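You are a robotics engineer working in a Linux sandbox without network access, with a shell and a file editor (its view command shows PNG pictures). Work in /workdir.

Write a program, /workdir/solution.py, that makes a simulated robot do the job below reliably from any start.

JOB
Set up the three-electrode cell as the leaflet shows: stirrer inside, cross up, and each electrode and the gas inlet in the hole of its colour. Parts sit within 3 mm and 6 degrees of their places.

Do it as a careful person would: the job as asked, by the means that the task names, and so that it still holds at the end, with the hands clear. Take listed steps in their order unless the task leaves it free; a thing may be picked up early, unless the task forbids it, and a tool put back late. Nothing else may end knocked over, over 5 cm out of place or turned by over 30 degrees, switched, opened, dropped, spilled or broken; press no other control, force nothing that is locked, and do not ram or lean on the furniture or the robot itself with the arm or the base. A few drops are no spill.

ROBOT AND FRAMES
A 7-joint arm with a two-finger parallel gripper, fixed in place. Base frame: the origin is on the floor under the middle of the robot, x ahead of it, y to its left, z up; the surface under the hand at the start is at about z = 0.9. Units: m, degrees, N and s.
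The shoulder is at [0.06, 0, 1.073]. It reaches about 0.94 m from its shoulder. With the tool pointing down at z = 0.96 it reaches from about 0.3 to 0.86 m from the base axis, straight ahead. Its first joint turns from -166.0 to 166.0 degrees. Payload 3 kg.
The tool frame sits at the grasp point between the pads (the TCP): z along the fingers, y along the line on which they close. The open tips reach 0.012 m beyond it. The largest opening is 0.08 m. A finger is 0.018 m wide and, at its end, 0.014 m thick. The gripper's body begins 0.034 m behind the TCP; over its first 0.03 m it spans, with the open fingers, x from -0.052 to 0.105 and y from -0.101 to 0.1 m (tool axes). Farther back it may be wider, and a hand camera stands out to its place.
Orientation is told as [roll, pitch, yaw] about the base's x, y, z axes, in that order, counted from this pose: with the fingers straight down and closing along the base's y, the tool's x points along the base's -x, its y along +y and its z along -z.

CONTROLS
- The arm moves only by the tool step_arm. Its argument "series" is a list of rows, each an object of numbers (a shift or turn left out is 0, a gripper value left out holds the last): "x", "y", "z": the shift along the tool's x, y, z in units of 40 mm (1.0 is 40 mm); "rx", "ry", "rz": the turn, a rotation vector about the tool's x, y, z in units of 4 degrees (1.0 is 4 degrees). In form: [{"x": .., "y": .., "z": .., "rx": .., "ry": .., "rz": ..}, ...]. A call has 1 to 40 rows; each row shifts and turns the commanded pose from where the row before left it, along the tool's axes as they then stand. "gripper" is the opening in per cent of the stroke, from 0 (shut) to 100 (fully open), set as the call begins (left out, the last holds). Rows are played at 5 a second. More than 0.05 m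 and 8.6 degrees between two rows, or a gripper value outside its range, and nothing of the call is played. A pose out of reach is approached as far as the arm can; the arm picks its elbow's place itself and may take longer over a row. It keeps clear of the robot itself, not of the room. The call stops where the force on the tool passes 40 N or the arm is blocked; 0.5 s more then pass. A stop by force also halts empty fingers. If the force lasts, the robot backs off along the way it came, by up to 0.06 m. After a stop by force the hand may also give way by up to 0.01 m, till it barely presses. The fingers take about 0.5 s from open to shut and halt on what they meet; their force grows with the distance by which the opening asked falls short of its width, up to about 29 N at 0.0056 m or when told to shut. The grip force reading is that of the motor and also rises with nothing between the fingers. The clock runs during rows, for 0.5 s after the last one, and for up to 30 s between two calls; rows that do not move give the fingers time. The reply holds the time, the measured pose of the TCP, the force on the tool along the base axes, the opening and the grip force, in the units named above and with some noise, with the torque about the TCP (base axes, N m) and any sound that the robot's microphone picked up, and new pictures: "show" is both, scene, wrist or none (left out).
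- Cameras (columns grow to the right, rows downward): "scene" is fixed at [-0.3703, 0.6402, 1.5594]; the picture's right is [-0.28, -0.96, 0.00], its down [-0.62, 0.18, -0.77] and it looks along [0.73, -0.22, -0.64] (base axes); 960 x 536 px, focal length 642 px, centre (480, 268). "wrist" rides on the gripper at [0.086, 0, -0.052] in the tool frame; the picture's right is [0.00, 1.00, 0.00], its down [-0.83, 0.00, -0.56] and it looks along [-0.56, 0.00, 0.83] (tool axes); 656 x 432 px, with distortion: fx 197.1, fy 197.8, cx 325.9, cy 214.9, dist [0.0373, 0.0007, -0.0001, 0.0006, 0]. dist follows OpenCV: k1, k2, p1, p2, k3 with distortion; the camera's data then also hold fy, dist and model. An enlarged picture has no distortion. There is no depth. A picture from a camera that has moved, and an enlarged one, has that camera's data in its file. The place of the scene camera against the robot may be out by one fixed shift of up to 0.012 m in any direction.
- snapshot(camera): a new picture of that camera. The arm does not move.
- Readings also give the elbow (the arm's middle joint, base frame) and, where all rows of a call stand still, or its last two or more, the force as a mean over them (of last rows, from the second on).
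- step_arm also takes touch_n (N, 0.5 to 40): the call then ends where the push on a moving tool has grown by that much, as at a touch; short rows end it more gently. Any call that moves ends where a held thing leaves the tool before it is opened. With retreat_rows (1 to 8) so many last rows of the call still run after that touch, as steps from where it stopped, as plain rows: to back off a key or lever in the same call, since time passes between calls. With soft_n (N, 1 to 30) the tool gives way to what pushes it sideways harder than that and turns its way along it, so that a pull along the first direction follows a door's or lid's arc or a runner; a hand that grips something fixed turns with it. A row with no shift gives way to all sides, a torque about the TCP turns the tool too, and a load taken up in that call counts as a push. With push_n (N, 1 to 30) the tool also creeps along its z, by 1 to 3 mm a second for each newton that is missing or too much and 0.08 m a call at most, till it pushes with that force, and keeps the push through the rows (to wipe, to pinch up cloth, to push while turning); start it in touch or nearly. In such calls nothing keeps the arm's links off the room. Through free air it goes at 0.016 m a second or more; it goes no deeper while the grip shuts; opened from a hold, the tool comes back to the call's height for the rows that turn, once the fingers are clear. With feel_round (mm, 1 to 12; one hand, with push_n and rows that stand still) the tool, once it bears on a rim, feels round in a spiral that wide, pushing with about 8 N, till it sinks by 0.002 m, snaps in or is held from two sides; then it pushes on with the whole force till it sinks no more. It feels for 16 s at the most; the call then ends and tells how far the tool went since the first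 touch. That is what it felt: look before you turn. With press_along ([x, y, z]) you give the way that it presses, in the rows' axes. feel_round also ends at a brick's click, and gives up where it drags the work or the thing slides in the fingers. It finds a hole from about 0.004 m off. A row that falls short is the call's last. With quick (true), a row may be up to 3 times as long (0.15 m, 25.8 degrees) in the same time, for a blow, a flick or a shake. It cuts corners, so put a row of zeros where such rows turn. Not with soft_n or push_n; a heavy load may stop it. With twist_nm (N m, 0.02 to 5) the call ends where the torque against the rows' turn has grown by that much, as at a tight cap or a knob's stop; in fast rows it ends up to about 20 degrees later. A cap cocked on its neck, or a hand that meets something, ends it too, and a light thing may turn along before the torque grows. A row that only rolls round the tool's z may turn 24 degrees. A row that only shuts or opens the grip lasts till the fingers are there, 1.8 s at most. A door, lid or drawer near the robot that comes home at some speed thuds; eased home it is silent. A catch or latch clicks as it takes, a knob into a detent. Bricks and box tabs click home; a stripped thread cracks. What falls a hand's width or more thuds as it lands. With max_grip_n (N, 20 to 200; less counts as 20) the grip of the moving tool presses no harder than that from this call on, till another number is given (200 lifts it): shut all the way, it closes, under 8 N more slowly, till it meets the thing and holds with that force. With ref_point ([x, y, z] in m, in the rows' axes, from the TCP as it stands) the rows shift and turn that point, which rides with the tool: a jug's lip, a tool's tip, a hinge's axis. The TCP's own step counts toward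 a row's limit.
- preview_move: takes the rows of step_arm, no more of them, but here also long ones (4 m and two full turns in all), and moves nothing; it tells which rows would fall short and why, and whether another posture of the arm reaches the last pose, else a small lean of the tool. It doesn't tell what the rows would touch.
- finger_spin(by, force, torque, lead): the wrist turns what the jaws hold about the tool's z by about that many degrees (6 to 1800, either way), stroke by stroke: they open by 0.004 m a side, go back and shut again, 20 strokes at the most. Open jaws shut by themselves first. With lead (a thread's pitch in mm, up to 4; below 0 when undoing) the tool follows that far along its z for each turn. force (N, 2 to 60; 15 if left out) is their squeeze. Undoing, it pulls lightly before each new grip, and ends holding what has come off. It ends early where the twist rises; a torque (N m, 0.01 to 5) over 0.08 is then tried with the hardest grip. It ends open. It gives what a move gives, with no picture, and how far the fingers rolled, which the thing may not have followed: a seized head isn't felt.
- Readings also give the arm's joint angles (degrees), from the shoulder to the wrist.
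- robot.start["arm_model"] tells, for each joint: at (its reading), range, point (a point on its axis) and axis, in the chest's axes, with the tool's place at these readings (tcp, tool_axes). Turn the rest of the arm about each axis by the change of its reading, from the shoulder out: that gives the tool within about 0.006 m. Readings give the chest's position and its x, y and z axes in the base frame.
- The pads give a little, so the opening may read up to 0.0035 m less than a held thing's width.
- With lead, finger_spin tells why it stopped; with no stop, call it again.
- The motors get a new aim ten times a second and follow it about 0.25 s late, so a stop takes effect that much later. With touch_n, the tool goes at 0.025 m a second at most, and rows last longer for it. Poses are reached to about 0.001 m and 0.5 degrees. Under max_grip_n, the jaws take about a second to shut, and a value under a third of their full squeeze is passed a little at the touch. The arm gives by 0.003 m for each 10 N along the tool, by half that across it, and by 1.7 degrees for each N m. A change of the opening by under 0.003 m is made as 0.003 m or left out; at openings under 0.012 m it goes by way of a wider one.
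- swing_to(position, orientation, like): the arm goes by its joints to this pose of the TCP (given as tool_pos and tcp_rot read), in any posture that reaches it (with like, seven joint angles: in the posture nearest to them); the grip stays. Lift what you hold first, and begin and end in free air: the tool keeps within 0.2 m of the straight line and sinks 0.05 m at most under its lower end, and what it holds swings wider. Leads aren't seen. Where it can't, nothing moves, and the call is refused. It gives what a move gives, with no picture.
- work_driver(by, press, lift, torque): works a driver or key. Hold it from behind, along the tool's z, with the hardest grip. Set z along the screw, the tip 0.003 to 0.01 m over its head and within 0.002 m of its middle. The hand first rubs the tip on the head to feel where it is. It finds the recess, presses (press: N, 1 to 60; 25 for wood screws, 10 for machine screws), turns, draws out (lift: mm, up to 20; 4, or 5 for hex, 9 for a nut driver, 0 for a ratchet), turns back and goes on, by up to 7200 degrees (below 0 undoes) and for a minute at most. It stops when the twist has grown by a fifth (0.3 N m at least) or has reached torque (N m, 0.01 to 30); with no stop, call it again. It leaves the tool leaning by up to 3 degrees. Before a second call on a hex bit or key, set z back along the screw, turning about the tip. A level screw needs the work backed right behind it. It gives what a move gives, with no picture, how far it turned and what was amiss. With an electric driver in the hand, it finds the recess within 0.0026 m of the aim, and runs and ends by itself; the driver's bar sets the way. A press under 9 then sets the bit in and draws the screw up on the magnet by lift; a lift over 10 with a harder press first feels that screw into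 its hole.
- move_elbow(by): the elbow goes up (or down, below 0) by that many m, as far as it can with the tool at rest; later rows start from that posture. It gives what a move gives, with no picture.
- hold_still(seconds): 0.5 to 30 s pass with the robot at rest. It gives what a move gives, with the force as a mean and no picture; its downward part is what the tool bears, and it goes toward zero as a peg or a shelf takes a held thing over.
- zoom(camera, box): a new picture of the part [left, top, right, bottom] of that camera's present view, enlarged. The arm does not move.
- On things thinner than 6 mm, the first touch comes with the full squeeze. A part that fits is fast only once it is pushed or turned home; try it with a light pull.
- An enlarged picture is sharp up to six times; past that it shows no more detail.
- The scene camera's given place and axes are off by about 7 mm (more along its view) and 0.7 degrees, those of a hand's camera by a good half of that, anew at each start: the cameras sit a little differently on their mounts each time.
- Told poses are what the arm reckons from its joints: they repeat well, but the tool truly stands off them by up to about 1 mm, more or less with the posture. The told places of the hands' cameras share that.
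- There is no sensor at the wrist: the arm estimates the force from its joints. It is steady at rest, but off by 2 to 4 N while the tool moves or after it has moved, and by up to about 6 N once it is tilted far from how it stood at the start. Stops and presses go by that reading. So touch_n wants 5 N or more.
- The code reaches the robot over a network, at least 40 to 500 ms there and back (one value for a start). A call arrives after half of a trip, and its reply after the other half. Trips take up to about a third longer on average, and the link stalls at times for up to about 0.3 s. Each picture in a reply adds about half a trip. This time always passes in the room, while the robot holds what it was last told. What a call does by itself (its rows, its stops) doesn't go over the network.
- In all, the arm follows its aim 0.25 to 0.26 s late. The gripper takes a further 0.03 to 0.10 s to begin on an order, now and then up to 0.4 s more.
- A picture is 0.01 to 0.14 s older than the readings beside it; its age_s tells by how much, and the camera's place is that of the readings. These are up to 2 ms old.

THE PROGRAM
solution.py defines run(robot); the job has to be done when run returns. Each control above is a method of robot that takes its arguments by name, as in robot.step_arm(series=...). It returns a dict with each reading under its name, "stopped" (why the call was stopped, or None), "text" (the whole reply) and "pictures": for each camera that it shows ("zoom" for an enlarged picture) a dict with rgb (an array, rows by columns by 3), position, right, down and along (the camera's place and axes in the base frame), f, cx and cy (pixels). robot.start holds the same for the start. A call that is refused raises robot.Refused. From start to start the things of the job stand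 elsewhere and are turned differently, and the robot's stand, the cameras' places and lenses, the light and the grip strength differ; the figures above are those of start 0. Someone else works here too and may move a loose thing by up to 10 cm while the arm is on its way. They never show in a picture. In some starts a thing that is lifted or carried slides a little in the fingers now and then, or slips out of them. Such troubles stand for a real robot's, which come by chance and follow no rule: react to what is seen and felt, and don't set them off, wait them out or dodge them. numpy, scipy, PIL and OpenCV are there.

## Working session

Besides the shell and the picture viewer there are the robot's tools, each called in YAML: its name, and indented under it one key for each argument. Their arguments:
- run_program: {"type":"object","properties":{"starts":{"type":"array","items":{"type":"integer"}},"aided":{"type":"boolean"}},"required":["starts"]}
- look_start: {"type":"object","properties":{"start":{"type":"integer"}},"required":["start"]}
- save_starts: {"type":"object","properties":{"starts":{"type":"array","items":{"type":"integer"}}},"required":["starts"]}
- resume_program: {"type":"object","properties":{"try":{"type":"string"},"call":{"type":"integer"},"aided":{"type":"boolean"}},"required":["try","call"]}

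Start 0 reads:
t: 0.0
tool_pos: [0.2817, 0.3155, 1.1873]
tcp_rot: [0.0, 0.0, 0.0]
force: [0.0, 0.0, 0.0]
ft_torque: [0.0, 0.0, 0.0]
grip_width: 0.0801
finger_force: 0.0
joint angles: [55.9, -31.6, -0.8, 132.4, -0.4, 79.2, 55.3]
elbow: [0.008, -0.0792, 1.3851]
chest position: [0.0001, 0.0001, 1.0732]
chest axes: [[1.0, 0.0, 0.0], [0.0, 1.0, 0.0], [0.0, 0.0, 1.0]]
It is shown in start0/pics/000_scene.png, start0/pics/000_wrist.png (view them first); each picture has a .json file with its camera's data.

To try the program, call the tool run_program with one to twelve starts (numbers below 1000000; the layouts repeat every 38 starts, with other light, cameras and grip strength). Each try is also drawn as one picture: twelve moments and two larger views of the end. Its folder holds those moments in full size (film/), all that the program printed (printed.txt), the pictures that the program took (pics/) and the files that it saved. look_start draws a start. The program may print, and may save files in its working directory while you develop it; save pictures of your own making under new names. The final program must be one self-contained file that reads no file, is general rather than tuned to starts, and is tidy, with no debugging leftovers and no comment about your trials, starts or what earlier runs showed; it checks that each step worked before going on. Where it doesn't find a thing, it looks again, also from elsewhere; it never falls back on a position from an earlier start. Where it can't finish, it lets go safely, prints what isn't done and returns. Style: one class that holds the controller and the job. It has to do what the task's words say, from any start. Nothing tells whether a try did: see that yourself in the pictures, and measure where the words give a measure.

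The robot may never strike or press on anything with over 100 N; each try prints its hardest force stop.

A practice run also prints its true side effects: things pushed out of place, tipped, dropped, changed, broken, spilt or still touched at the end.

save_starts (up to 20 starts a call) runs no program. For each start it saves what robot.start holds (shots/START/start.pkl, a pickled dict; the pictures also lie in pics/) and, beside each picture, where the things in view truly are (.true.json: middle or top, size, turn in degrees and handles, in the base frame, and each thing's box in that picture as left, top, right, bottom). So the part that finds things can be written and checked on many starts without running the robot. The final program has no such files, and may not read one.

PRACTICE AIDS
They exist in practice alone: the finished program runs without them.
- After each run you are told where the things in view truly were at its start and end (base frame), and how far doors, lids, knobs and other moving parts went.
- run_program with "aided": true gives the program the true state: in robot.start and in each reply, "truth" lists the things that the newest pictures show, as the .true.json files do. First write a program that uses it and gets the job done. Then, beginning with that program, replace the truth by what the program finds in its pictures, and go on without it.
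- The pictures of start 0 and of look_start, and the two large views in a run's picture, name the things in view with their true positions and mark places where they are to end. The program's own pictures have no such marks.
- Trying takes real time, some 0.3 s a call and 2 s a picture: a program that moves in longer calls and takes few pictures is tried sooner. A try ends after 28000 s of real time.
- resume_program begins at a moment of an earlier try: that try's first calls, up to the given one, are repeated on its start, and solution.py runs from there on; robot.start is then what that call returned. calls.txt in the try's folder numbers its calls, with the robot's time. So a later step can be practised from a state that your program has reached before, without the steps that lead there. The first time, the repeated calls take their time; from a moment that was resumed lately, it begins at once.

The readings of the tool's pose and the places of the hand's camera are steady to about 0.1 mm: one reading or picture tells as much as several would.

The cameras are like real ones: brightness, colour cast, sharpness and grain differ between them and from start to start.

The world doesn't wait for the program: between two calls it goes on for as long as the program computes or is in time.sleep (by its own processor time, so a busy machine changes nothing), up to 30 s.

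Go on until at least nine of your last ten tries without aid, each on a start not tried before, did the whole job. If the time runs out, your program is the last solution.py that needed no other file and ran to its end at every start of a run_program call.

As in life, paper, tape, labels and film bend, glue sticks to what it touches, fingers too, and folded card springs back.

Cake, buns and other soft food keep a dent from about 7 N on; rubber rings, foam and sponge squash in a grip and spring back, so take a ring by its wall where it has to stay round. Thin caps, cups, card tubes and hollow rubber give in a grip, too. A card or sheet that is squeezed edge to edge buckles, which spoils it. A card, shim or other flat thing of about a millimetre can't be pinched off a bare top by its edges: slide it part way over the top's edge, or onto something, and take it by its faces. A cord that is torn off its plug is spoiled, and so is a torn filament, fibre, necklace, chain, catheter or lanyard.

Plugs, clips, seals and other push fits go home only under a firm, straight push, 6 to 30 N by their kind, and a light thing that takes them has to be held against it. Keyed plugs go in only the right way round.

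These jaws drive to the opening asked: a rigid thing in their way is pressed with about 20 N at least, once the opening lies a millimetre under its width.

```bash
cd /workdir; ls -laR . | head -50; cat start0/pics/*.json; nproc; free -g; python3 -c "import numpy, scipy, cv2, PIL; print(numpy.__version__, scipy.__version__, cv2.__version__, PIL.__version__)"; python3 --version
```

```text
.:
total 16
drwxr-xr-x  4 agent agent 4096 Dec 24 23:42 .
drwxr-xr-x 22 root  root  4096 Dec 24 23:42 ..
drwxr-xr-x  2 agent agent 4096 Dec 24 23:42 pics
drwxr-xr-x  3 agent agent 4096 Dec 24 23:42 start0

./pics:
total 8
drwxr-xr-x 2 agent agent 4096 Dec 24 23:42 .
drwxr-xr-x 4 agent agent 4096 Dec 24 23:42 ..

./start0:
total 12
drwxr-xr-x 3 agent agent 4096 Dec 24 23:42 .
drwxr-xr-x 4 agent agent 4096 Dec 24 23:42 ..
drwxr-xr-x 2 agent agent 4096 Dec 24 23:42 pics

./start0/pics:
total 1004
drwxr-xr-x 2 agent agent   4096 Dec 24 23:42 .
drwxr-xr-x 3 agent agent   4096 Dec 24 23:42 ..
-rw-r--r-- 1 agent agent    200 Jan  1  1970 000_scene.json
-rw-r--r-- 1 agent agent 641004 Jan  1  1970 000_scene.png
-rw-r--r-- 1 agent agent    272 Jan  1  1970 000_wrist.json
-rw-r--r-- 1 agent agent 366866 Jan  1  1970 000_wrist.png
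{"position": [-0.3703, 0.6402, 1.5594], "right": [-0.2845, -0.9587, 0.0], "down": [-0.6157, 0.1827, -0.7665], "along": [0.7349, -0.2181, -0.6422], "f": 642.5, "cx": 480.0, "cy": 268.0, "age_s": 0.043}{"position": [0.195, 0.3148, 1.2404], "right": [0.0009, 1.0, 0.0006], "down": [0.8266, -0.001, 0.5627], "along": [0.5627, -0.0001, -0.8266], "f": 197.1, "cx": 325.9, "cy": 214.9, "fy": 197.8, "dist": [0.0373, 0.0007, -0.0001, 0.0006, 0], "model": "radial", "age_s": 0.037}2
               total        used        free      shared  buff/cache   available
Mem:               3           0           3           0           0           3
Swap:              0           0           0
2.3.5 1.16.1 4.12.0 12.3.0
Python 3.13.15
```

View /workdir/start0/pics/000_scene.png

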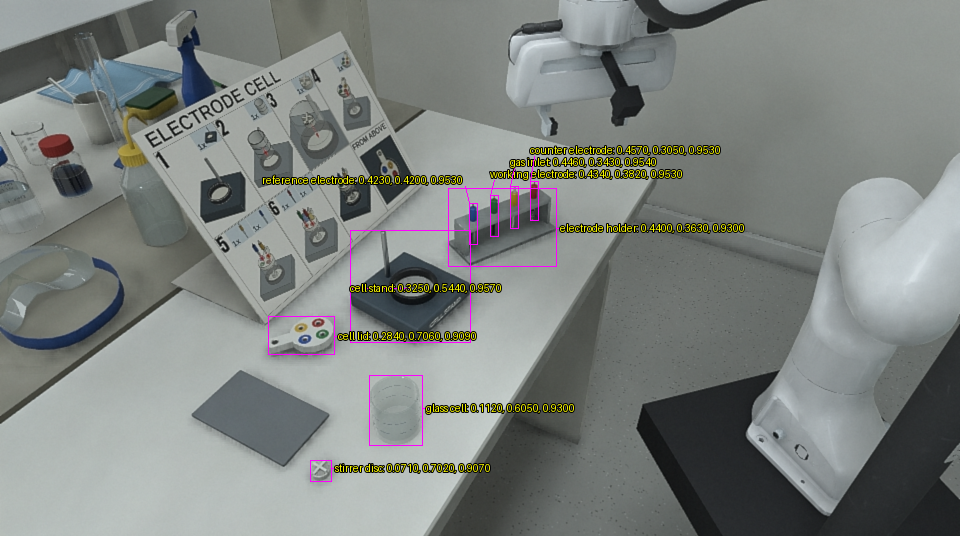

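View /workdir/start0/pics/000_wrist.png

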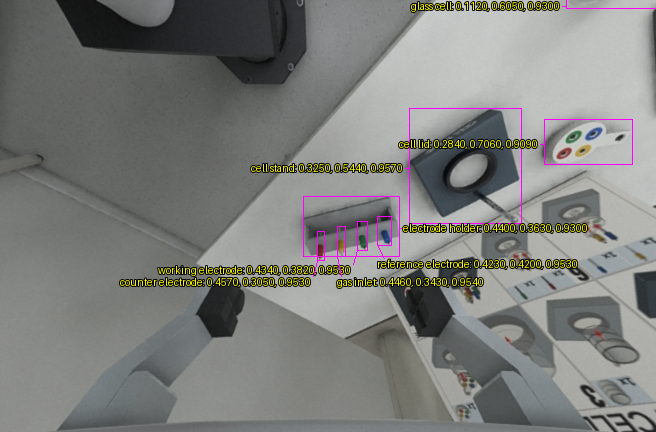

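save_starts:
  starts: [0,1,2,3,4,5,6,7,8,9,10,11,12,13,14,15,16,17,18,19]

```text
shots/0: start.pkl, pics/000_scene.true.json, pics/000_wrist.true.json
shots/1: start.pkl, pics/000_scene.true.json, pics/000_wrist.true.json
shots/2: start.pkl, pics/000_scene.true.json, pics/000_wrist.true.json
shots/3: start.pkl, pics/000_scene.true.json, pics/000_wrist.true.json
shots/4: start.pkl, pics/000_scene.true.json, pics/000_wrist.true.json
shots/5: start.pkl, pics/000_scene.true.json, pics/000_wrist.true.json
shots/6: start.pkl, pics/000_scene.true.json, pics/000_wrist.true.json
shots/7: start.pkl, pics/000_scene.true.json, pics/000_wrist.true.json
shots/8: start.pkl, pics/000_scene.true.json, pics/000_wrist.true.json
shots/9: start.pkl, pics/000_scene.true.json, pics/000_wrist.true.json
shots/10: start.pkl, pics/000_scene.true.json, pics/000_wrist.true.json
shots/11: start.pkl, pics/000_scene.true.json, pics/000_wrist.true.json
shots/12: start.pkl, pics/000_scene.true.json, pics/000_wrist.true.json
shots/13: start.pkl, pics/000_scene.true.json, pics/000_wrist.true.json
shots/14: start.pkl, pics/000_scene.true.json, pics/000_wrist.true.json
shots/15: start.pkl, pics/000_scene.true.json, pics/000_wrist.true.json
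shots/16: start.pkl, pics/000_scene.true.json, pics/000_wrist.true.json
shots/17: start.pkl, pics/000_scene.true.json, pics/000_wrist.true.json
shots/18: start.pkl, pics/000_scene.true.json, pics/000_wrist.true.json
shots/19: start.pkl, pics/000_scene.true.json, pics/000_wrist.true.json
```

```bash
cd /workdir; cat > solution.py <<'EOF'
import pickle
def run(robot):
    print({k:(v if k!='pictures' else list(v)) for k,v in robot.start.items()})
    print([m for m in dir(robot) if not m.startswith('_')])
    for box in ([130,20,450,330],[140,110,290,230],[240,40,390,170],[200,190,350,320],[310,120,430,240],[340,220,480,350],[260,305,345,365],[440,170,570,275],[355,365,435,455],[295,450,345,490]):
        r=robot.zoom(camera='scene',box=box)
        print(r['text'])
        print({k:(v if k!='rgb' else v.shape) for k,v in r['pictures']['zoom'].items()})
EOF
```

```text
(no output)
```

run_program:
  starts: [0]
  aided: true

```text
start 0: the program ran to its end; ended at 3 s after 10 calls; force stops 0; side effects: none; picture: runs/002_start0/film.png
truly, at the start (base frame, m): cell stand middle [0.325, 0.544, 0.957], turned -52.0 degrees; glass cell middle [0.112, 0.605, 0.93], turned 64.0 degrees; stirrer disc middle [0.071, 0.702, 0.907], turned 132.0 degrees; cell lid middle [0.284, 0.706, 0.909], turned 8.0 degrees; reference electrode middle [0.423, 0.42, 0.953], turned -73.0 degrees; working electrode middle [0.434, 0.382, 0.953], turned -73.0 degrees; gas inlet middle [0.446, 0.343, 0.954], turned -73.0 degrees; counter electrode middle [0.457, 0.305, 0.953], turned -73.0 degrees; electrode holder middle [0.44, 0.363, 0.93], turned -73.0 degrees
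truly, at the end (base frame, m): cell stand middle [0.325, 0.544, 0.957], turned -52.0 degrees; glass cell middle [0.112, 0.605, 0.93], turned 64.0 degrees; stirrer disc middle [0.071, 0.702, 0.907], turned 132.0 degrees; cell lid middle [0.284, 0.706, 0.909], turned 8.0 degrees; reference electrode middle [0.423, 0.42, 0.953], turned -73.0 degrees; working electrode middle [0.434, 0.382, 0.953], turned -73.0 degrees; gas inlet middle [0.446, 0.343, 0.954], turned -73.0 degrees; counter electrode middle [0.457, 0.305, 0.953], turned -73.0 degrees; electrode holder middle [0.44, 0.363, 0.93], turned -73.0 degrees
05.7, 'age_s': 0.089, 'rgb': (536, 960, 3)}
4.12 times; it has an f, cx and cy of its own
{'position': array([-0.3703,  0.6402,  1.5594]), 'right': array([-0.2845, -0.9587,  0.    ]), 'down': array([-0.6157,  0.1827, -0.7665]), 'along': array([ 0.7349, -0.2181, -0.6422]), 'f': 2649.0, 'cx': 1160.3, 'cy': 940.1, 'age_s': 0.062, 'rgb': (536, 960, 3)}
4.12 times; it has an f, cx and cy of its own
{'position': array([-0.3703,  0.6402,  1.5594]), 'right': array([-0.2845, -0.9587,  0.    ]), 'down': array([-0.6157,  0.1827, -0.7665]), 'along': array([ 0.7349, -0.2181, -0.6422]), 'f': 2649.0, 'cx': 1325.2, 'cy': 321.6, 'age_s': 0.055, 'rgb': (536, 960, 3)}
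4.47 times; it has an f, cx and cy of its own
{'position': array([-0.3703,  0.6402,  1.5594]), 'right': array([-0.2845, -0.9587,  0.    ]), 'down': array([-0.6157,  0.1827, -0.7665]), 'along': array([ 0.7349, -0.2181, -0.6422]), 'f': 2869.7, 'cx': 971.3, 'cy': 661.1, 'age_s': 0.038, 'rgb': (536, 960, 3)}
4.12 times; it has an f, cx and cy of its own
{'position': array([-0.3703,  0.6402,  1.5594]), 'right': array([-0.2845, -0.9587,  0.    ]), 'down': array([-0.6157,  0.1827, -0.7665]), 'along': array([ 0.7349, -0.2181, -0.6422]), 'f': 2649.0, 'cx': 768.6, 'cy': 197.9, 'age_s': 0.087, 'rgb': (536, 960, 3)}
8.93 times; it has an f, cx and cy of its own
{'position': array([-0.3703,  0.6402,  1.5594]), 'right': array([-0.2845, -0.9587,  0.    ]), 'down': array([-0.6157,  0.1827, -0.7665]), 'along': array([ 0.7349, -0.2181, -0.6422]), 'f': 5739.5, 'cx': 2065.7, 'cy': -330.5, 'age_s': 0.08, 'rgb': (536, 960, 3)}
5.10 times; it has an f, cx and cy of its own
{'position': array([-0.3703,  0.6402,  1.5594]), 'right': array([-0.2845, -0.9587,  0.    ]), 'down': array([-0.6157,  0.1827, -0.7665]), 'along': array([ 0.7349, -0.2181, -0.6422]), 'f': 3279.7, 'cx': 352.4, 'cy': 500.3, 'age_s': 0.073, 'rgb': (536, 960, 3)}
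5.96 times; it has an f, cx and cy of its own
{'position': array([-0.3703,  0.6402,  1.5594]), 'right': array([-0.2845, -0.9587,  0.    ]), 'down': array([-0.6157,  0.1827, -0.7665]), 'along': array([ 0.7349, -0.2181, -0.6422]), 'f': 3826.3, 'cx': 986.2, 'cy': -577.7, 'age_s': 0.046, 'rgb': (536, 960, 3)}
13.40 times; it has an f, cx and cy of its own
{'position': array([-0.3703,  0.6402,  1.5594]), 'right': array([-0.2845, -0.9587,  0.    ]), 'down': array([-0.6157,  0.1827, -0.7665]), 'along': array([ 0.7349, -0.2181, -0.6422]), 'f': 8609.2, 'cx': 2624.0, 'cy': -2438.8, 'age_s': 0.095, 'rgb': (536, 960, 3)}
```

```bash
cd /workdir; ls -R runs | head -60; head -c 5000 runs/002_start0/printed.txt; echo; cat shots/0/pics/000_scene.true.json; ls -R shots/0
```

```text
runs:
002_start0

runs/002_start0:
calls.txt
film
film.png
pics
printed.txt
solution.py

runs/002_start0/film:
00_0s.png
01_0s.png
02_0s.png
03_0s.png
04_0s.png
05_0s.png
06_3s.png
07_3s.png
08_3s.png
09_3s.png
10_3s.png
11_3s.png

runs/002_start0/pics:
000_scene.json
000_scene.png
000_wrist.json
000_wrist.png
001_zoom.json
001_zoom.png
002_zoom.json
002_zoom.png
003_zoom.json
003_zoom.png
004_zoom.json
004_zoom.png
005_zoom.json
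005_zoom.png
006_zoom.json
006_zoom.png
007_zoom.json
007_zoom.png
008_zoom.json
008_zoom.png
009_zoom.json
009_zoom.png
010_zoom.json
010_zoom.png
{'stopped': None, 'text': 't: 0.0\ntool_pos: [0.2817, 0.3155, 1.1873]\ntcp_rot: [0.0, 0.0, 0.0]\nforce: [0.0, 0.0, 0.0]\nft_torque: [0.0, 0.0, 0.0]\ngrip_width: 0.0801\nfinger_force: 0.0\njoint angles: [55.9, -31.6, -0.8, 132.4, -0.4, 79.2, 55.3]\nelbow: [0.008, -0.0792, 1.3851]\nchest position: [0.0001, 0.0001, 1.0732]\nchest axes: [[1.0, 0.0, 0.0], [0.0, 1.0, 0.0], [0.0, 0.0, 1.0]]', 't': 0.0, 'tool_pos': [0.2817, 0.3155, 1.1873], 'tcp_rot': [0.0, 0.0, 0.0], 'force': [0.0, 0.0, 0.0], 'ft_torque': [0.0, 0.0, 0.0], 'grip_width': 0.0801, 'finger_force': 0.0, 'joint angles': [55.9, -31.6, -0.8, 132.4, -0.4, 79.2, 55.3], 'elbow': [0.008, -0.0792, 1.3851], 'chest position': [0.0001, 0.0001, 1.0732], 'chest axes': [[1.0, 0.0, 0.0], [0.0, 1.0, 0.0], [0.0, 0.0, 1.0]], 'truth': [{'name': 'cell stand', 'centre': [0.325, 0.544, 0.957], 'size': [0.124, 0.13, 0.114], 'yaw': -52.0, 'tilt': 0, 'foot_top_z': [0.9, 1.014]}, {'name': 'glass cell', 'centre': [0.112, 0.605, 0.93], 'size': [0.058, 0.058, 0.06], 'yaw': 64.0, 'tilt': 0, 'foot_top_z': [0.9, 0.96]}, {'name': 'stirrer disc', 'centre': [0.071, 0.702, 0.907], 'size': [0.022, 0.022, 0.013], 'yaw': 132.0, 'tilt': 0, 'foot_top_z': [0.9, 0.913]}, {'name': 'cell lid', 'centre': [0.284, 0.706, 0.909], 'size': [0.059, 0.088, 0.019], 'yaw': 8.0, 'tilt': 0, 'foot_top_z': [0.9, 0.919]}, {'name': 'reference electrode', 'centre': [0.423, 0.42, 0.953], 'size': [0.012, 0.012, 0.078], 'yaw': -73.0, 'tilt': 0, 'foot_top_z': [0.914, 0.992]}, {'name': 'working electrode', 'centre': [0.434, 0.382, 0.953], 'size': [0.012, 0.012, 0.078], 'yaw': -73.0, 'tilt': 0, 'foot_top_z': [0.914, 0.992]}, {'name': 'gas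 inlet', 'centre': [0.446, 0.343, 0.954], 'size': [0.012, 0.012, 0.08], 'yaw': -73.0, 'tilt': 0, 'foot_top_z': [0.914, 0.994]}, {'name': 'counter electrode', 'centre': [0.457, 0.305, 0.953], 'size': [0.012, 0.012, 0.078], 'yaw': -73.0, 'tilt': 0, 'foot_top_z': [0.914, 0.992]}, {'name': 'electrode holder', 'centre': [0.44, 0.363, 0.93], 'size': [0.176, 0.068, 0.06], 'yaw': -73.0, 'tilt': 0, 'foot_top_z': [0.9, 0.96]}], 'pictures': ['scene', 'wrist'], 'arm_model': {'at': [55.92, -31.57, -0.81, 132.38, -0.42, 79.21, 55.29], 'range': [[-164.0, 164.0], [-99.0, 99.0], [-164.0, 164.0], [6.0, 174.0], [-164.0, 164.0], [-33.0, 179.0], [-209.0, 119.0]], 'point': [[0.06, 0.0, 0.0], [0.06, 0.0, 0.0], [-0.0327, -0.137, 0.2692], [0.0077, -0.0794, 0.3124], [0.2316, 0.2431, 0.3214], [0.2316, 0.2431, 0.3214], [0.2817, 0.3154, 0.2144]], 'axis': [[0.0, 0.0, 1.0], [-0.8283, 0.5603, 0.0], [-0.2933, -0.4336, 0.852], [-0.8214, 0.5703, 0.0074], [0.559, 0.8076, -0.1877], [-0.8222, 0.5692, 0.0002], [-0.0004, -0.0002, -1.0]], 'slides': [False, False, False, False, False, False, False], 'tcp': [0.2816, 0.3154, 0.1144], 'tool_axes': [[-1.0, -0.0004, 0.0004], [-0.0004, 1.0, -0.0002], [-0.0004, -0.0002, -1.0]]}}
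['Refused', 'start']
1.73 times; it has an f, cx and cy of its own
{'position': array([-0.3703,  0.6402,  1.5594]), 'right': array([-0.2845, -0.9587,  0.    ]), 'down': array([-0.6157,  0.1827, -0.7665]), 'along': array([ 0.7349, -0.2181, -0.6422]), 'f': 1110.9, 'cx': 808.5, 'cy': 428.8, 'age_s': 0.096, 'rgb': (536, 960, 3)}
4.47 times; it has an f, cx and cy of its own
{'position': array([-0.3703,  0.6402,  1.5594]), 'right': array([-0.2845, -0.9587,  0.    ]), 'down': array([-0.6157,  0.1827, -0.7665]), 'along': array([ 0.7349, -0.2181, -0.6422]), 'f': 2869.7, 'cx': 1663.7, 'cy': 705.7, 'age_s': 0.089, 'rgb': (536, 960, 3)}
4.12 times; it has an f, cx and cy of its own
{'position': array([-0.3703,  0.6402,  1.5594]), 'right': array([-0.2845, -0.9587,  0.    ]), 'down': array([-0.6157,  0.1827, -0.7665]), 'along': array([ 0.7349, -0.2181, -0.6422]), 'f': 2649.0, 'cx': 1160.3, 'cy': 940.1, 'age_s': 0.062, 'rgb': (536, 960, 3)}
4.12 times; it has an f, cx and cy of its own
{'position': array([-0.3703,  0.6402,  1.5594]), 'right': array([-0.2845, -0.9587,  0.    ]), 'down': array([-0.6157,  0.1827, -0.7665]), 'along': array([ 0.7349, -0.2181, -0.6422]), 'f': 2649.0, 'cx': 1325.2, 'cy': 321.6, 'age_s': 0.055, 'rgb': (536, 960, 3)}
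4.47 times; it has an f, cx and cy of its own
{'position': array([-0.3703,  0.6402,  1.5594]), 'right': array([-0.2845, -0.9587,  0.    ]), 'down': array([-0.6157,  0.1827, -0.7665]), 'along': array([ 0.7349, -0.2181, -0.6422]), 'f': 2869.7, 'cx': 971.3, 'cy': 661.1, 'age_s': 0.038, 'rgb': (536, 960, 3)}
4.12 times; it has an f, cx and cy of its own
{'position': array([-0.3703,  0.6402,  1.5594]), 'right': array([-0.2845, -0.9587,  0.    ]), 'down': array([-0.6157,  0.1827, -0.7665]), 'along': array([ 0.7349, -0.2181, -0.6422]), 'f': 2649.0, 'cx': 768.6, 'cy': 197.9, 'age_s': 0.087, 'rgb': (536, 960, 3)}
8.93 times; it has an f, cx and cy of its own
{'position': array([-0.3703,  0.6402,  1.5594]), 'right': array([-0.2845, -0.9587,  0.    ]), 'down': array([-0.6157,  0.1827, -0.7665]), 'along': array([ 0.7349, -0.2181, -0.6422]), 'f': 5739.5, 'cx': 2065.7, 'cy': -330.5, 'age_s': 0.08, 'r
{"time_s": 0.0, "things": [{"name": "cell stand", "centre": [0.325, 0.544, 0.957], "size": [0.124, 0.13, 0.114], "yaw": -52.0, "tilt": 0, "foot_top_z": [0.9, 1.014], "box": [350, 230, 470, 342]}, {"name": "glass cell", "centre": [0.112, 0.605, 0.93], "size": [0.058, 0.058, 0.06], "yaw": 64.0, "tilt": 0, "foot_top_z": [0.9, 0.96], "box": [369, 375, 422, 445]}, {"name": "stirrer disc", "centre": [0.071, 0.702, 0.907], "size": [0.022, 0.022, 0.013], "yaw": 132.0, "tilt": 0, "foot_top_z": [0.9, 0.913], "box": [310, 460, 331, 481]}, {"name": "cell lid", "centre": [0.284, 0.706, 0.909], "size": [0.059, 0.088, 0.019], "yaw": 8.0, "tilt": 0, "foot_top_z": [0.9, 0.919], "box": [268, 316, 334, 354]}, {"name": "reference electrode", "centre": [0.423, 0.42, 0.953], "size": [0.012, 0.012, 0.078], "yaw": -73.0, "tilt": 0, "foot_top_z": [0.914, 0.992], "box": [469, 203, 477, 244]}, {"name": "working electrode",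 "centre": [0.434, 0.382, 0.953], "size": [0.012, 0.012, 0.078], "yaw": -73.0, "tilt": 0, "foot_top_z": [0.914, 0.992], "box": [490, 195, 498, 236]}, {"name": "gas inlet", "centre": [0.446, 0.343, 0.954], "size": [0.012, 0.012, 0.08], "yaw": -73.0, "tilt": 0, "foot_top_z": [0.914, 0.994], "box": [510, 186, 518, 228]}, {"name": "counter electrode", "centre": [0.457, 0.305, 0.953], "size": [0.012, 0.012, 0.078], "yaw": -73.0, "tilt": 0, "foot_top_z": [0.914, 0.992], "box": [530, 181, 538, 220]}, {"name": "electrode holder", "centre": [0.44, 0.363, 0.93], "size": [0.176, 0.068, 0.06], "yaw": -73.0, "tilt": 0, "foot_top_z": [0.9, 0.96], "box": [448, 188, 556, 266]}]}shots/0:
pics
start.pkl

shots/0/pics:
000_scene.json
000_scene.png
000_scene.true.json
000_wrist.json
000_wrist.png
000_wrist.true.json
```

View /workdir/runs/002_start0/pics/001_zoom.png

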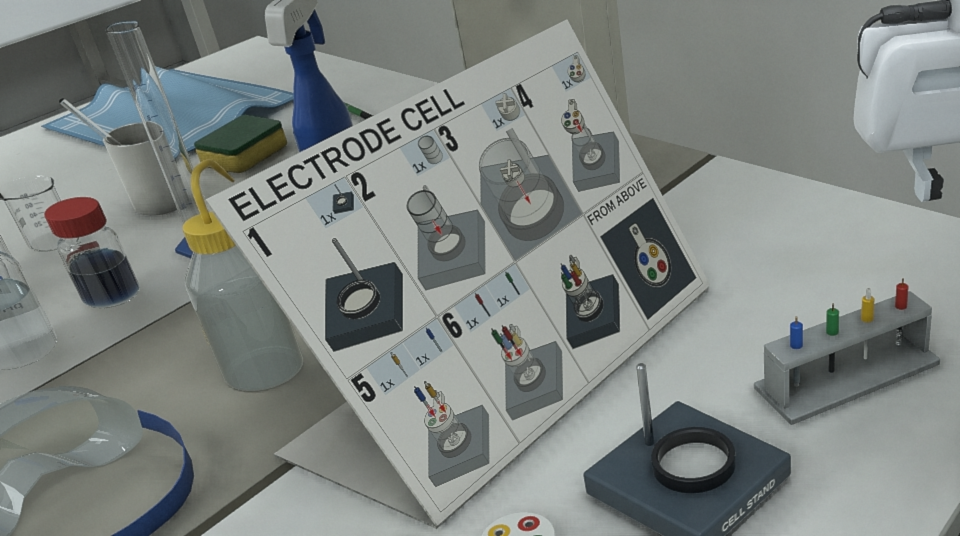

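View /workdir/runs/002_start0/pics/002_zoom.png

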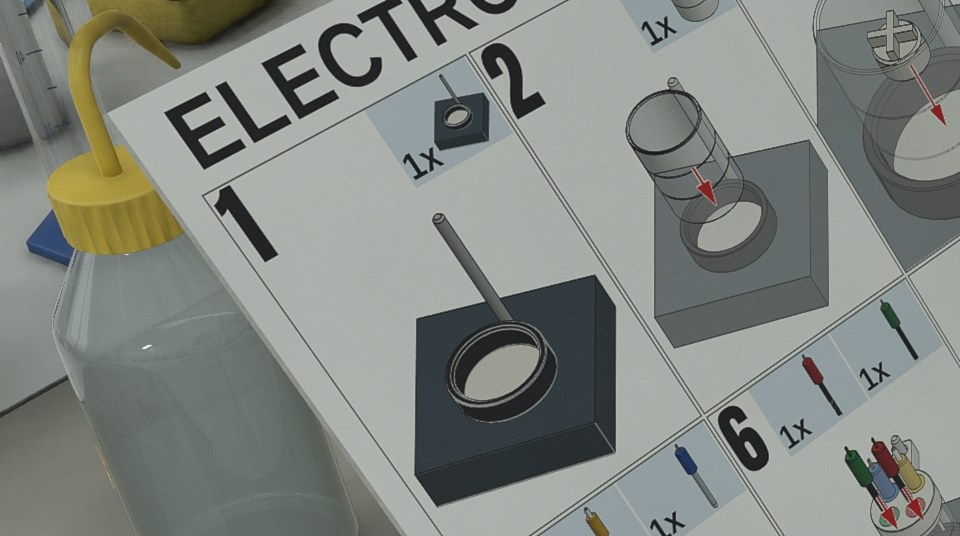

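View /workdir/runs/002_start0/pics/003_zoom.png

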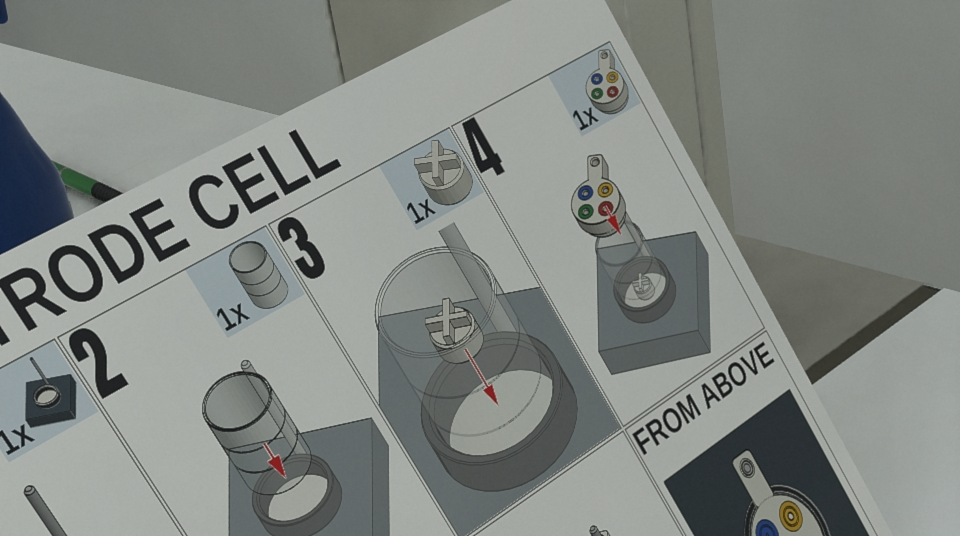

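View /workdir/runs/002_start0/pics/004_zoom.png

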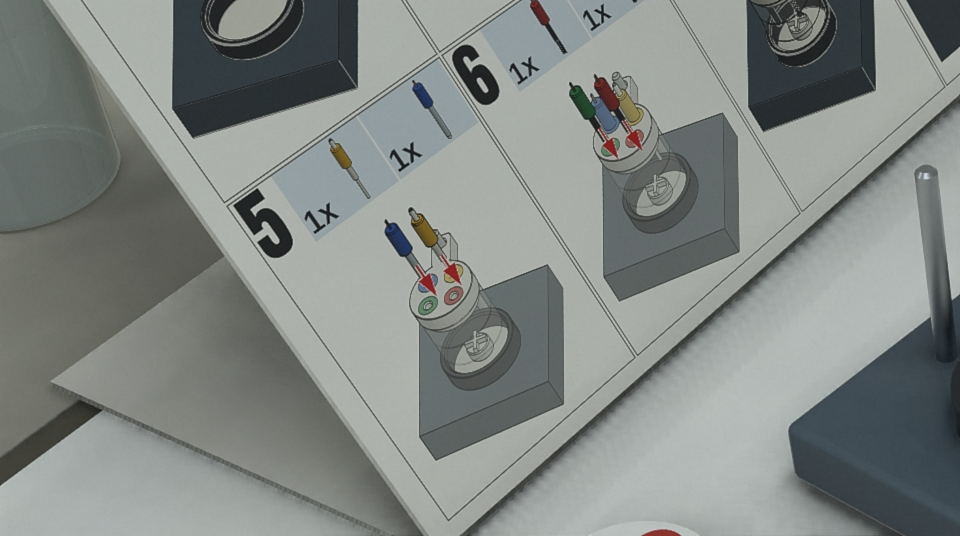

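View /workdir/runs/002_start0/pics/005_zoom.png

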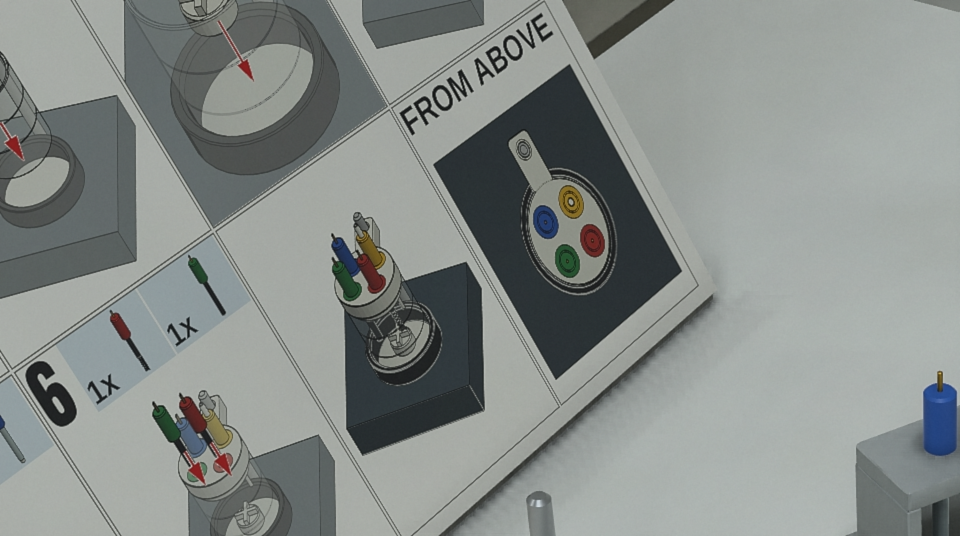

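View /workdir/runs/002_start0/pics/006_zoom.png

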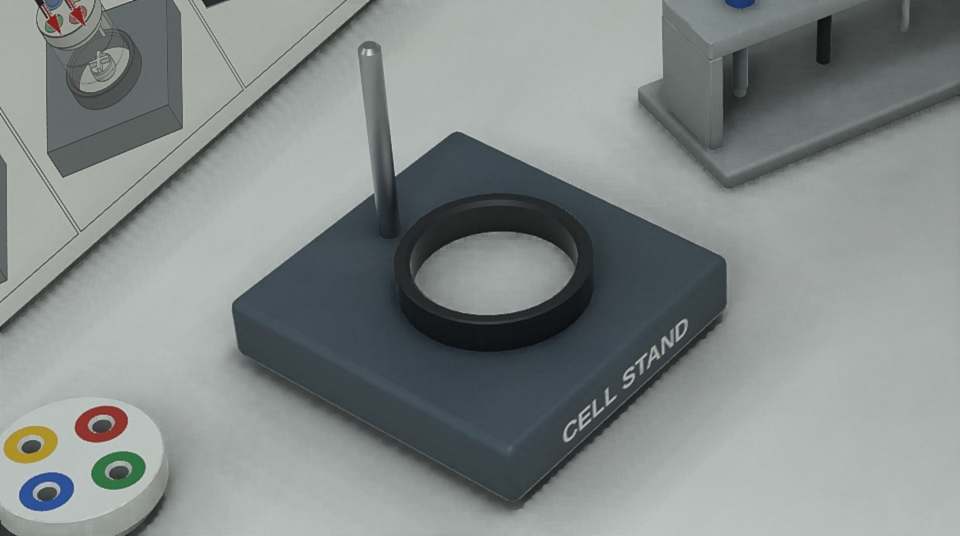

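View /workdir/runs/002_start0/pics/007_zoom.png

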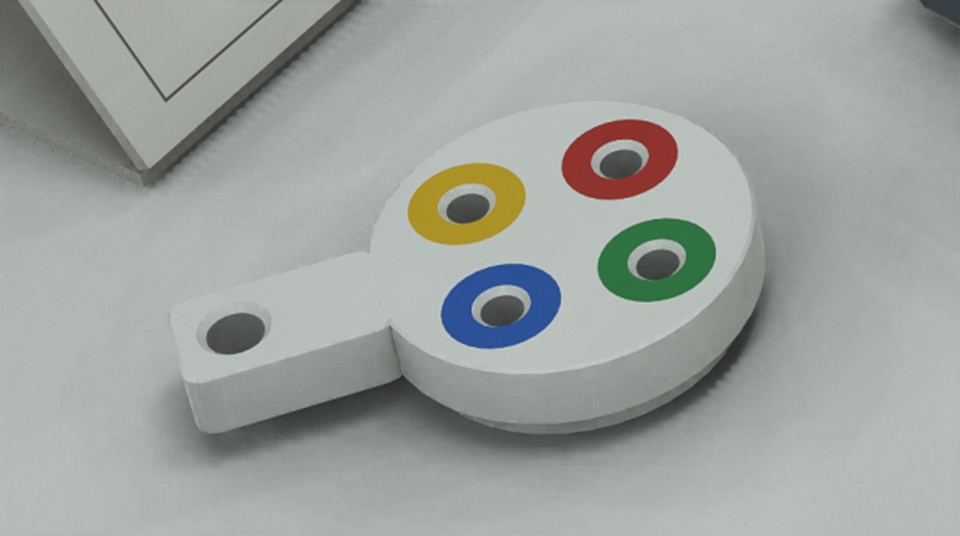

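View /workdir/runs/002_start0/pics/008_zoom.png

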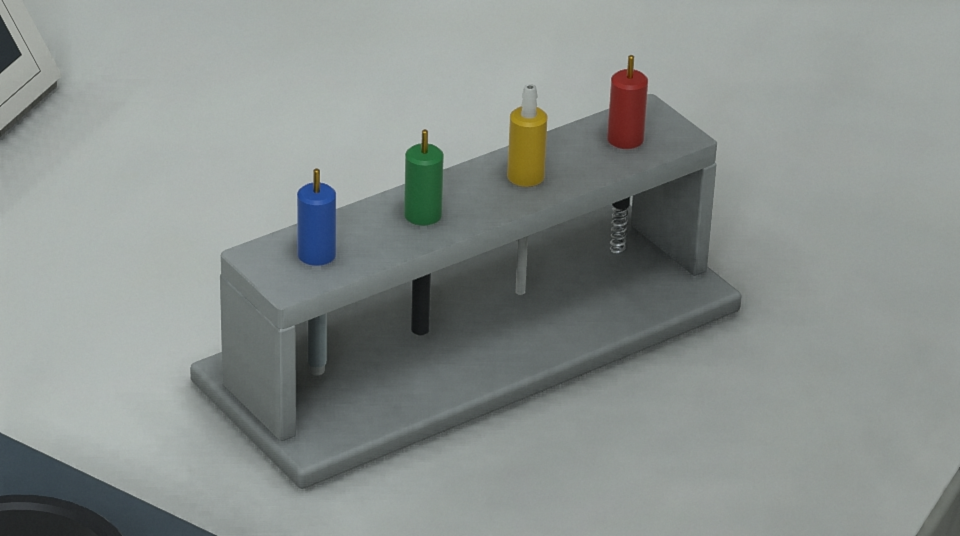

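```bash
cd /workdir; cat > /tmp/mont.py <<'EOF'
import cv2, numpy as np, sys
for name,rng in (('a',range(0,6)),('b',range(6,12)),('c',range(12,18))):
    ims=[cv2.imread(f'shots/{i}/pics/000_scene.png') for i in rng]
    ims=[cv2.resize(i,(960,536)) for i in ims]
    m=np.vstack([np.hstack(ims[i:i+2]) for i in (0,2,4)])
    cv2.imwrite(f'/tmp/m_{name}.png',m)
EOF
python3 /tmp/mont.py
python3 - <<'EOF'
import json,pickle,numpy as np
for i in range(20):
    s=pickle.load(open(f'/workdir/shots/{i}/start.pkl','rb'))
    t=json.load(open(f'/workdir/shots/{i}/pics/000_scene.true.json'))['things']
    sc=s['pictures']['scene']; w=s['pictures']['wrist']
    print(i,s['tool_pos'],s['tcp_rot'],s['joint angles'],s['chest position'],'cam',sc['position'],sc['along'],sc['f'],sc['rgb'].shape,w['f'],w['rgb'].shape)
    print('    ',' | '.join(f"{x['name'][:9]} {x['centre']} {x['yaw']:.0f} t{x['tilt']}" for x in t if x['name'] in('cell stand','glass cell','stirrer disc','cell lid','electrode holder')), len(t))
EOF
```

```text
0 [0.2817, 0.3155, 1.1873] [0.0, 0.0, 0.0] [55.9, -31.6, -0.8, 132.4, -0.4, 79.2, 55.3] [0.0001, 0.0001, 1.0732] cam [-0.3703  0.6402  1.5594] [ 0.7349 -0.2181 -0.6422] 642.5 (536, 960, 3) 197.1 (432, 656, 3)
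     cell stan [0.325, 0.544, 0.957] -52 t0 | glass cel [0.112, 0.605, 0.93] 64 t0 | stirrer d [0.071, 0.702, 0.907] 132 t0 | cell lid [0.284, 0.706, 0.909] 8 t0 | electrode [0.44, 0.363, 0.93] -73 t0 9
1 [0.3965, 0.3294, 1.2535] [0.0, 0.0, 0.0] [41.9, -15.6, 2.1, 108.7, 0.5, 86.8, 43.9] [-0.0, 0.0001, 1.0729] cam [-0.4306  0.353   1.8344] [ 0.7234  0.111  -0.6815] 736.3 (536, 960, 3) 197.1 (432, 656, 3)
     cell stan [0.423, 0.515, 0.957] -38 t0 | glass cel [0.357, 0.637, 0.93] -57 t0 | stirrer d [0.45, 0.825, 0.907] 22 t0 | cell lid [0.27, 0.582, 0.909] -116 t0 | electrode [0.547, 0.388, 0.93] -33 t0 9
2 [0.2548, 0.2894, 1.1699] [0.0, -0.1, 0.0] [13.0, -46.9, 31.4, 138.7, 22.5, 84.0, 33.2] [-0.0001, -0.0, 1.073] cam [ 0.8498 -0.2608  1.7071] [-0.4018  0.7134 -0.5741] 736.3 (536, 960, 3) 197.1 (432, 656, 3)
     cell stan [0.368, 0.57, 0.957] -116 t0 | glass cel [0.225, 0.805, 0.93] 169 t0 | stirrer d [0.431, 0.667, 0.907] 117 t0 | cell lid [0.365, 0.768, 0.915] 26 t0 8
3 [-0.0058, 0.4849, 1.2284] [0.0, 0.0, 0.0] [46.1, -18.8, 43.7, 109.3, 12.9, 84.7, 87.0] [0.0001, 0.0001, 1.0731] cam [ 0.4024 -0.0961  1.6989] [-0.0999  0.6398 -0.762 ] 736.3 (536, 960, 3) 197.1 (432, 656, 3)
     cell stan [0.441, 0.483, 0.957] 136 t0 | glass cel [0.385, 0.692, 0.93] 33 t0 | stirrer d [0.315, 0.626, 0.907] 122 t0 | cell lid [0.281, 0.516, 0.909] 165 t0 8
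4 [0.26, 0.4827, 1.167] [0.0, 0.0, 0.0] [67.4, -7.2, 0.0, 112.6, 0.0, 74.6, 67.4] [0.0, 0.0001, 1.0729] cam [-0.4418  0.6698  1.6101] [ 0.7264 -0.1262 -0.6756] 694.2 (536, 960, 3) 197.1 (432, 656, 3)
     cell stan [0.256, 0.539, 0.957] 19 t0 | glass cel [0.298, 0.701, 0.93] 3 t0 | stirrer d [0.21, 0.672, 0.907] -133 t0 | cell lid [0.043, 0.825, 0.909] 45 t0 | electrode [0.542, 0.424, 0.93] -25 t0 11
5 [0.0368, 0.4998, 1.1561] [0.0, -0.1, 0.1] [46.3, -15.1, 42.0, 118.0, 10.4, 73.5, 84.3] [-0.0, 0.0002, 1.0729] cam [-0.1776  0.7774  1.5659] [ 0.7451 -0.3104 -0.5903] 721.1 (536, 960, 3) 197.1 (432, 656, 3)
     cell stan [0.434, 0.49, 0.957] -74 t0 | glass cel [0.33, 0.586, 0.93] -145 t0 | stirrer d [0.399, 0.646, 0.907] 121 t0 | cell lid [0.466, 0.697, 0.909] -116 t0 8
6 [0.1381, 0.5214, 1.1705] [0.1, 0.0, 0.0] [76.8, -6.5, 4.5, 111.3, 0.5, 75.0, 81.1] [0.0001, -0.0001, 1.073] cam [1.011  0.1737 1.9516] [-0.6097  0.3022 -0.7327] 736.3 (536, 960, 3) 197.1 (432, 656, 3)
     cell stan [0.292, 0.529, 0.957] 172 t0 | glass cel [0.133, 0.733, 0.93] -14 t0 | stirrer d [-0.014, 0.718, 0.907] 162 t0 | cell lid [0.147, 0.44, 0.909] 92 t0 | electrode [0.507, 0.5, 0.93] 16 t0 11
7 [0.373, 0.152, 1.2431] [0.0, 0.0, 0.0] [19.3, -37.3, 4.6, 128.2, 2.8, 89.1, 22.9] [-0.0002, -0.0, 1.073] cam [-0.2689  0.5939  1.6851] [ 0.6832 -0.1759 -0.7088] 591.6 (536, 960, 3) 197.1 (432, 656, 3)
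     cell stan [0.414, 0.518, 0.957] -103 t0 | glass cel [0.295, 0.365, 0.93] 133 t0 | stirrer d [0.239, 0.516, 0.907] 167 t0 | cell lid [0.206, 0.769, 0.909] -18 t0 | electrode [0.611, 0.27, 0.93] -60 t0 9
8 [0.1761, 0.452, 1.2515] [0.0, 0.1, 0.0] [73.4, -16.4, 1.8, 109.8, 0.6, 86.5, 75.1] [0.0, 0.0, 1.073] cam [ 0.4023 -0.0428  1.719 ] [-0.1688  0.6142 -0.7709] 736.3 (536, 960, 3) 197.1 (432, 656, 3)
     cell stan [0.218, 0.52, 0.957] 38 t0 | glass cel [0.356, 0.587, 0.93] -45 t0 | stirrer d [0.111, 0.561, 0.907] 101 t0 | cell lid [-0.02, 0.607, 0.909] -116 t0 | electrode [0.385, 0.378, 0.93] -5 t0 10
9 [0.1053, 0.4889, 1.1896] [0.0, 0.0, 0.0] [68.7, -13.3, 14.4, 115.4, 3.4, 77.5, 82.0] [-0.0001, -0.0001, 1.073] cam [ 0.7466 -0.324   1.6766] [-0.3272  0.781  -0.5319] 736.3 (536, 960, 3) 197.1 (432, 656, 3)
     cell stan [0.372, 0.598, 0.957] 43 t0 | glass cel [0.231, 0.56, 0.93] -45 t0 | stirrer d [0.209, 0.864, 0.913] -100 t0 | cell lid [0.082, 0.678, 0.909] 117 t0 8
10 [0.1833, 0.4233, 1.1694] [0.0, 0.0, 0.1] [71.6, -21.5, 1.8, 126.7, 0.7, 74.8, 73.1] [0.0, -0.0, 1.0731] cam [0.4116 0.0264 1.6863] [-0.0425  0.6173 -0.7856] 736.3 (536, 960, 3) 197.1 (432, 656, 3)
     cell stan [0.322, 0.565, 0.957] 138 t0 | glass cel [0.127, 0.571, 0.93] -46 t0 | stirrer d [0.253, 0.692, 0.907] -154 t0 | electrode [0.483, 0.411, 0.93] -8 t0 8
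11 [0.4019, 0.3838, 1.1618] [0.0, 0.0, 0.0] [48.0, -8.6, 0.2, 115.0, 0.0, 73.6, 48.3] [-0.0002, 0.0, 1.073] cam [-0.114   0.7925  1.6313] [ 0.5764 -0.3381 -0.7439] 532.6 (536, 960, 3) 197.1 (432, 656, 3)
     cell stan [0.409, 0.535, 0.957] -49 t0 | glass cel [0.47, 0.379, 0.93] 122 t0 | stirrer d [0.335, 0.657, 0.907] -94 t0 | cell lid [0.154, 0.653, 0.909] -32 t0 | electrode [0.575, 0.423, 0.93] -46 t0 10
12 [0.4085, 0.1343, 1.2421] [0.0, 0.0, 0.0] [15.0, -32.9, 4.4, 125.3, 2.4, 87.6, 18.6] [-0.0001, -0.0002, 1.0728] cam [-0.1879  0.6835  1.6456] [ 0.7    -0.2328 -0.6751] 636.6 (536, 960, 3) 197.1 (432, 656, 3)
     cell stan [0.426, 0.556, 0.957] 108 t0 | glass cel [0.507, 0.424, 0.93] -53 t0 | stirrer d [0.244, 0.657, 0.907] 173 t0 | cell lid [0.386, 0.853, 0.915] 94 t0 8
13 [0.4107, 0.2574, 1.2083] [-0.1, 0.0, 0.1] [34.1, -22.6, 1.8, 121.9, 0.6, 80.8, 35.5] [0.0, 0.0, 1.073] cam [-0.0993  0.6272  1.7264] [ 0.5726 -0.1271 -0.8099] 549.6 (536, 960, 3) 197.1 (432, 656, 3)
     cell stan [0.397, 0.509, 0.957] 74 t0 | glass cel [0.445, 0.663, 0.93] 171 t0 | stirrer d [0.338, 0.641, 0.907] 28 t0 | cell lid [0.194, 0.749, 0.913] 52 t8 | electrode [0.611, 0.42, 0.93] -18 t0 9
14 [0.1573, 0.5369, 1.2152] [0.0, 0.0, 0.0] [79.5, -3.0, 0.2, 100.9, 0.0, 82.1, 79.7] [-0.0001, 0.0001, 1.073] cam [-0.7505  0.6659  1.6409] [ 0.8479 -0.0907 -0.5224] 736.3 (536, 960, 3) 197.1 (432, 656, 3)
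     cell stan [0.269, 0.663, 0.957] 140 t0 | glass cel [0.448, 0.664, 0.93] 98 t0 | stirrer d [0.33, 0.801, 0.907] 125 t0 | cell lid [0.108, 0.722, 0.909] -109 t0 | electrode [0.407, 0.509, 0.93] -17 t0 9
15 [0.2597, 0.4527, 1.2559] [0.0, 0.0, 0.0] [64.3, -11.2, 1.7, 104.0, 0.3, 87.3, 65.9] [-0.0001, -0.0001, 1.073] cam [ 0.529  -0.2806  1.9765] [-0.2149  0.5437 -0.8113] 736.3 (536, 960, 3) 197.1 (432, 656, 3)
     cell stan [0.368, 0.429, 0.957] -141 t0 | glass cel [0.247, 0.502, 0.93] -36 t0 | stirrer d [0.177, 0.419, 0.907] -102 t0 | cell lid [0.161, 0.622, 0.915] -65 t0 | electrode [0.466, 0.262, 0.93] -56 t0 11
16 [0.1992, 0.523, 1.2421] [0.0, 0.0, 0.0] [75.0, -3.2, 0.1, 97.1, 0.0, 86.1, 75.1] [-0.0001, 0.0001, 1.0729] cam [ 0.3189 -0.1873  1.6836] [ 0.137   0.6681 -0.7314] 736.3 (536, 960, 3) 197.1 (432, 656, 3)
     cell stan [0.443, 0.44, 0.957] 109 t0 | glass cel [0.339, 0.551, 0.93] 11 t0 | stirrer d [0.226, 0.526, 0.907] -34 t0 | cell lid [0.268, 0.743, 0.909] -104 t0 9
17 [0.0862, 0.4885, 1.2503] [0.0, 0.0, 0.0] [63.8, -13.3, 20.0, 106.0, 4.5, 86.5, 83.1] [0.0001, -0.0, 1.0732] cam [ 0.5463 -0.2065  1.5069] [-0.2709  0.7872 -0.5539] 736.3 (536, 960, 3) 197.1 (432, 656, 3)
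     cell stan [0.397, 0.519, 0.957] 23 t0 | glass cel [0.296, 0.686, 0.93] -42 t0 | stirrer d [0.139, 0.569, 0.907] -48 t0 | cell lid [0.229, 0.61, 0.909] -25 t0 8
18 [-0.0843, 0.4951, 1.1523] [0.0, 0.0, 0.0] [56.6, -12.1, 45.9, 115.7, 9.1, 72.9, 99.2] [0.0001, 0.0001, 1.0732] cam [0.4987 0.042  1.7465] [-0.282   0.5582 -0.7803] 686.3 (536, 960, 3) 197.1 (432, 656, 3)
     cell stan [0.275, 0.441, 0.957] 149 t0 | glass cel [0.34, 0.616, 0.93] 121 t0 | stirrer d [0.084, 0.754, 0.907] 110 t0 | cell lid [0.13, 0.489, 0.909] -30 t0 9
19 [0.4177, 0.2173, 1.2089] [0.0, 0.0, 0.0] [27.6, -25.5, 2.9, 124.4, 1.3, 81.1, 30.1] [-0.0002, 0.0, 1.0731] cam [-0.4614  0.4238  1.8609] [ 0.6978 -0.0371 -0.7153] 736.3 (536, 960, 3) 197.1 (432, 656, 3)
     cell stan [0.427, 0.494, 0.957] 40 t0 | glass cel [0.303, 0.616, 0.93] -60 t0 | stirrer d [0.315, 0.407, 0.907] 91 t0 | cell lid [0.207, 0.529, 0.909] 97 t0 | electrode [0.52, 0.303, 0.93] -44 t0 9
```

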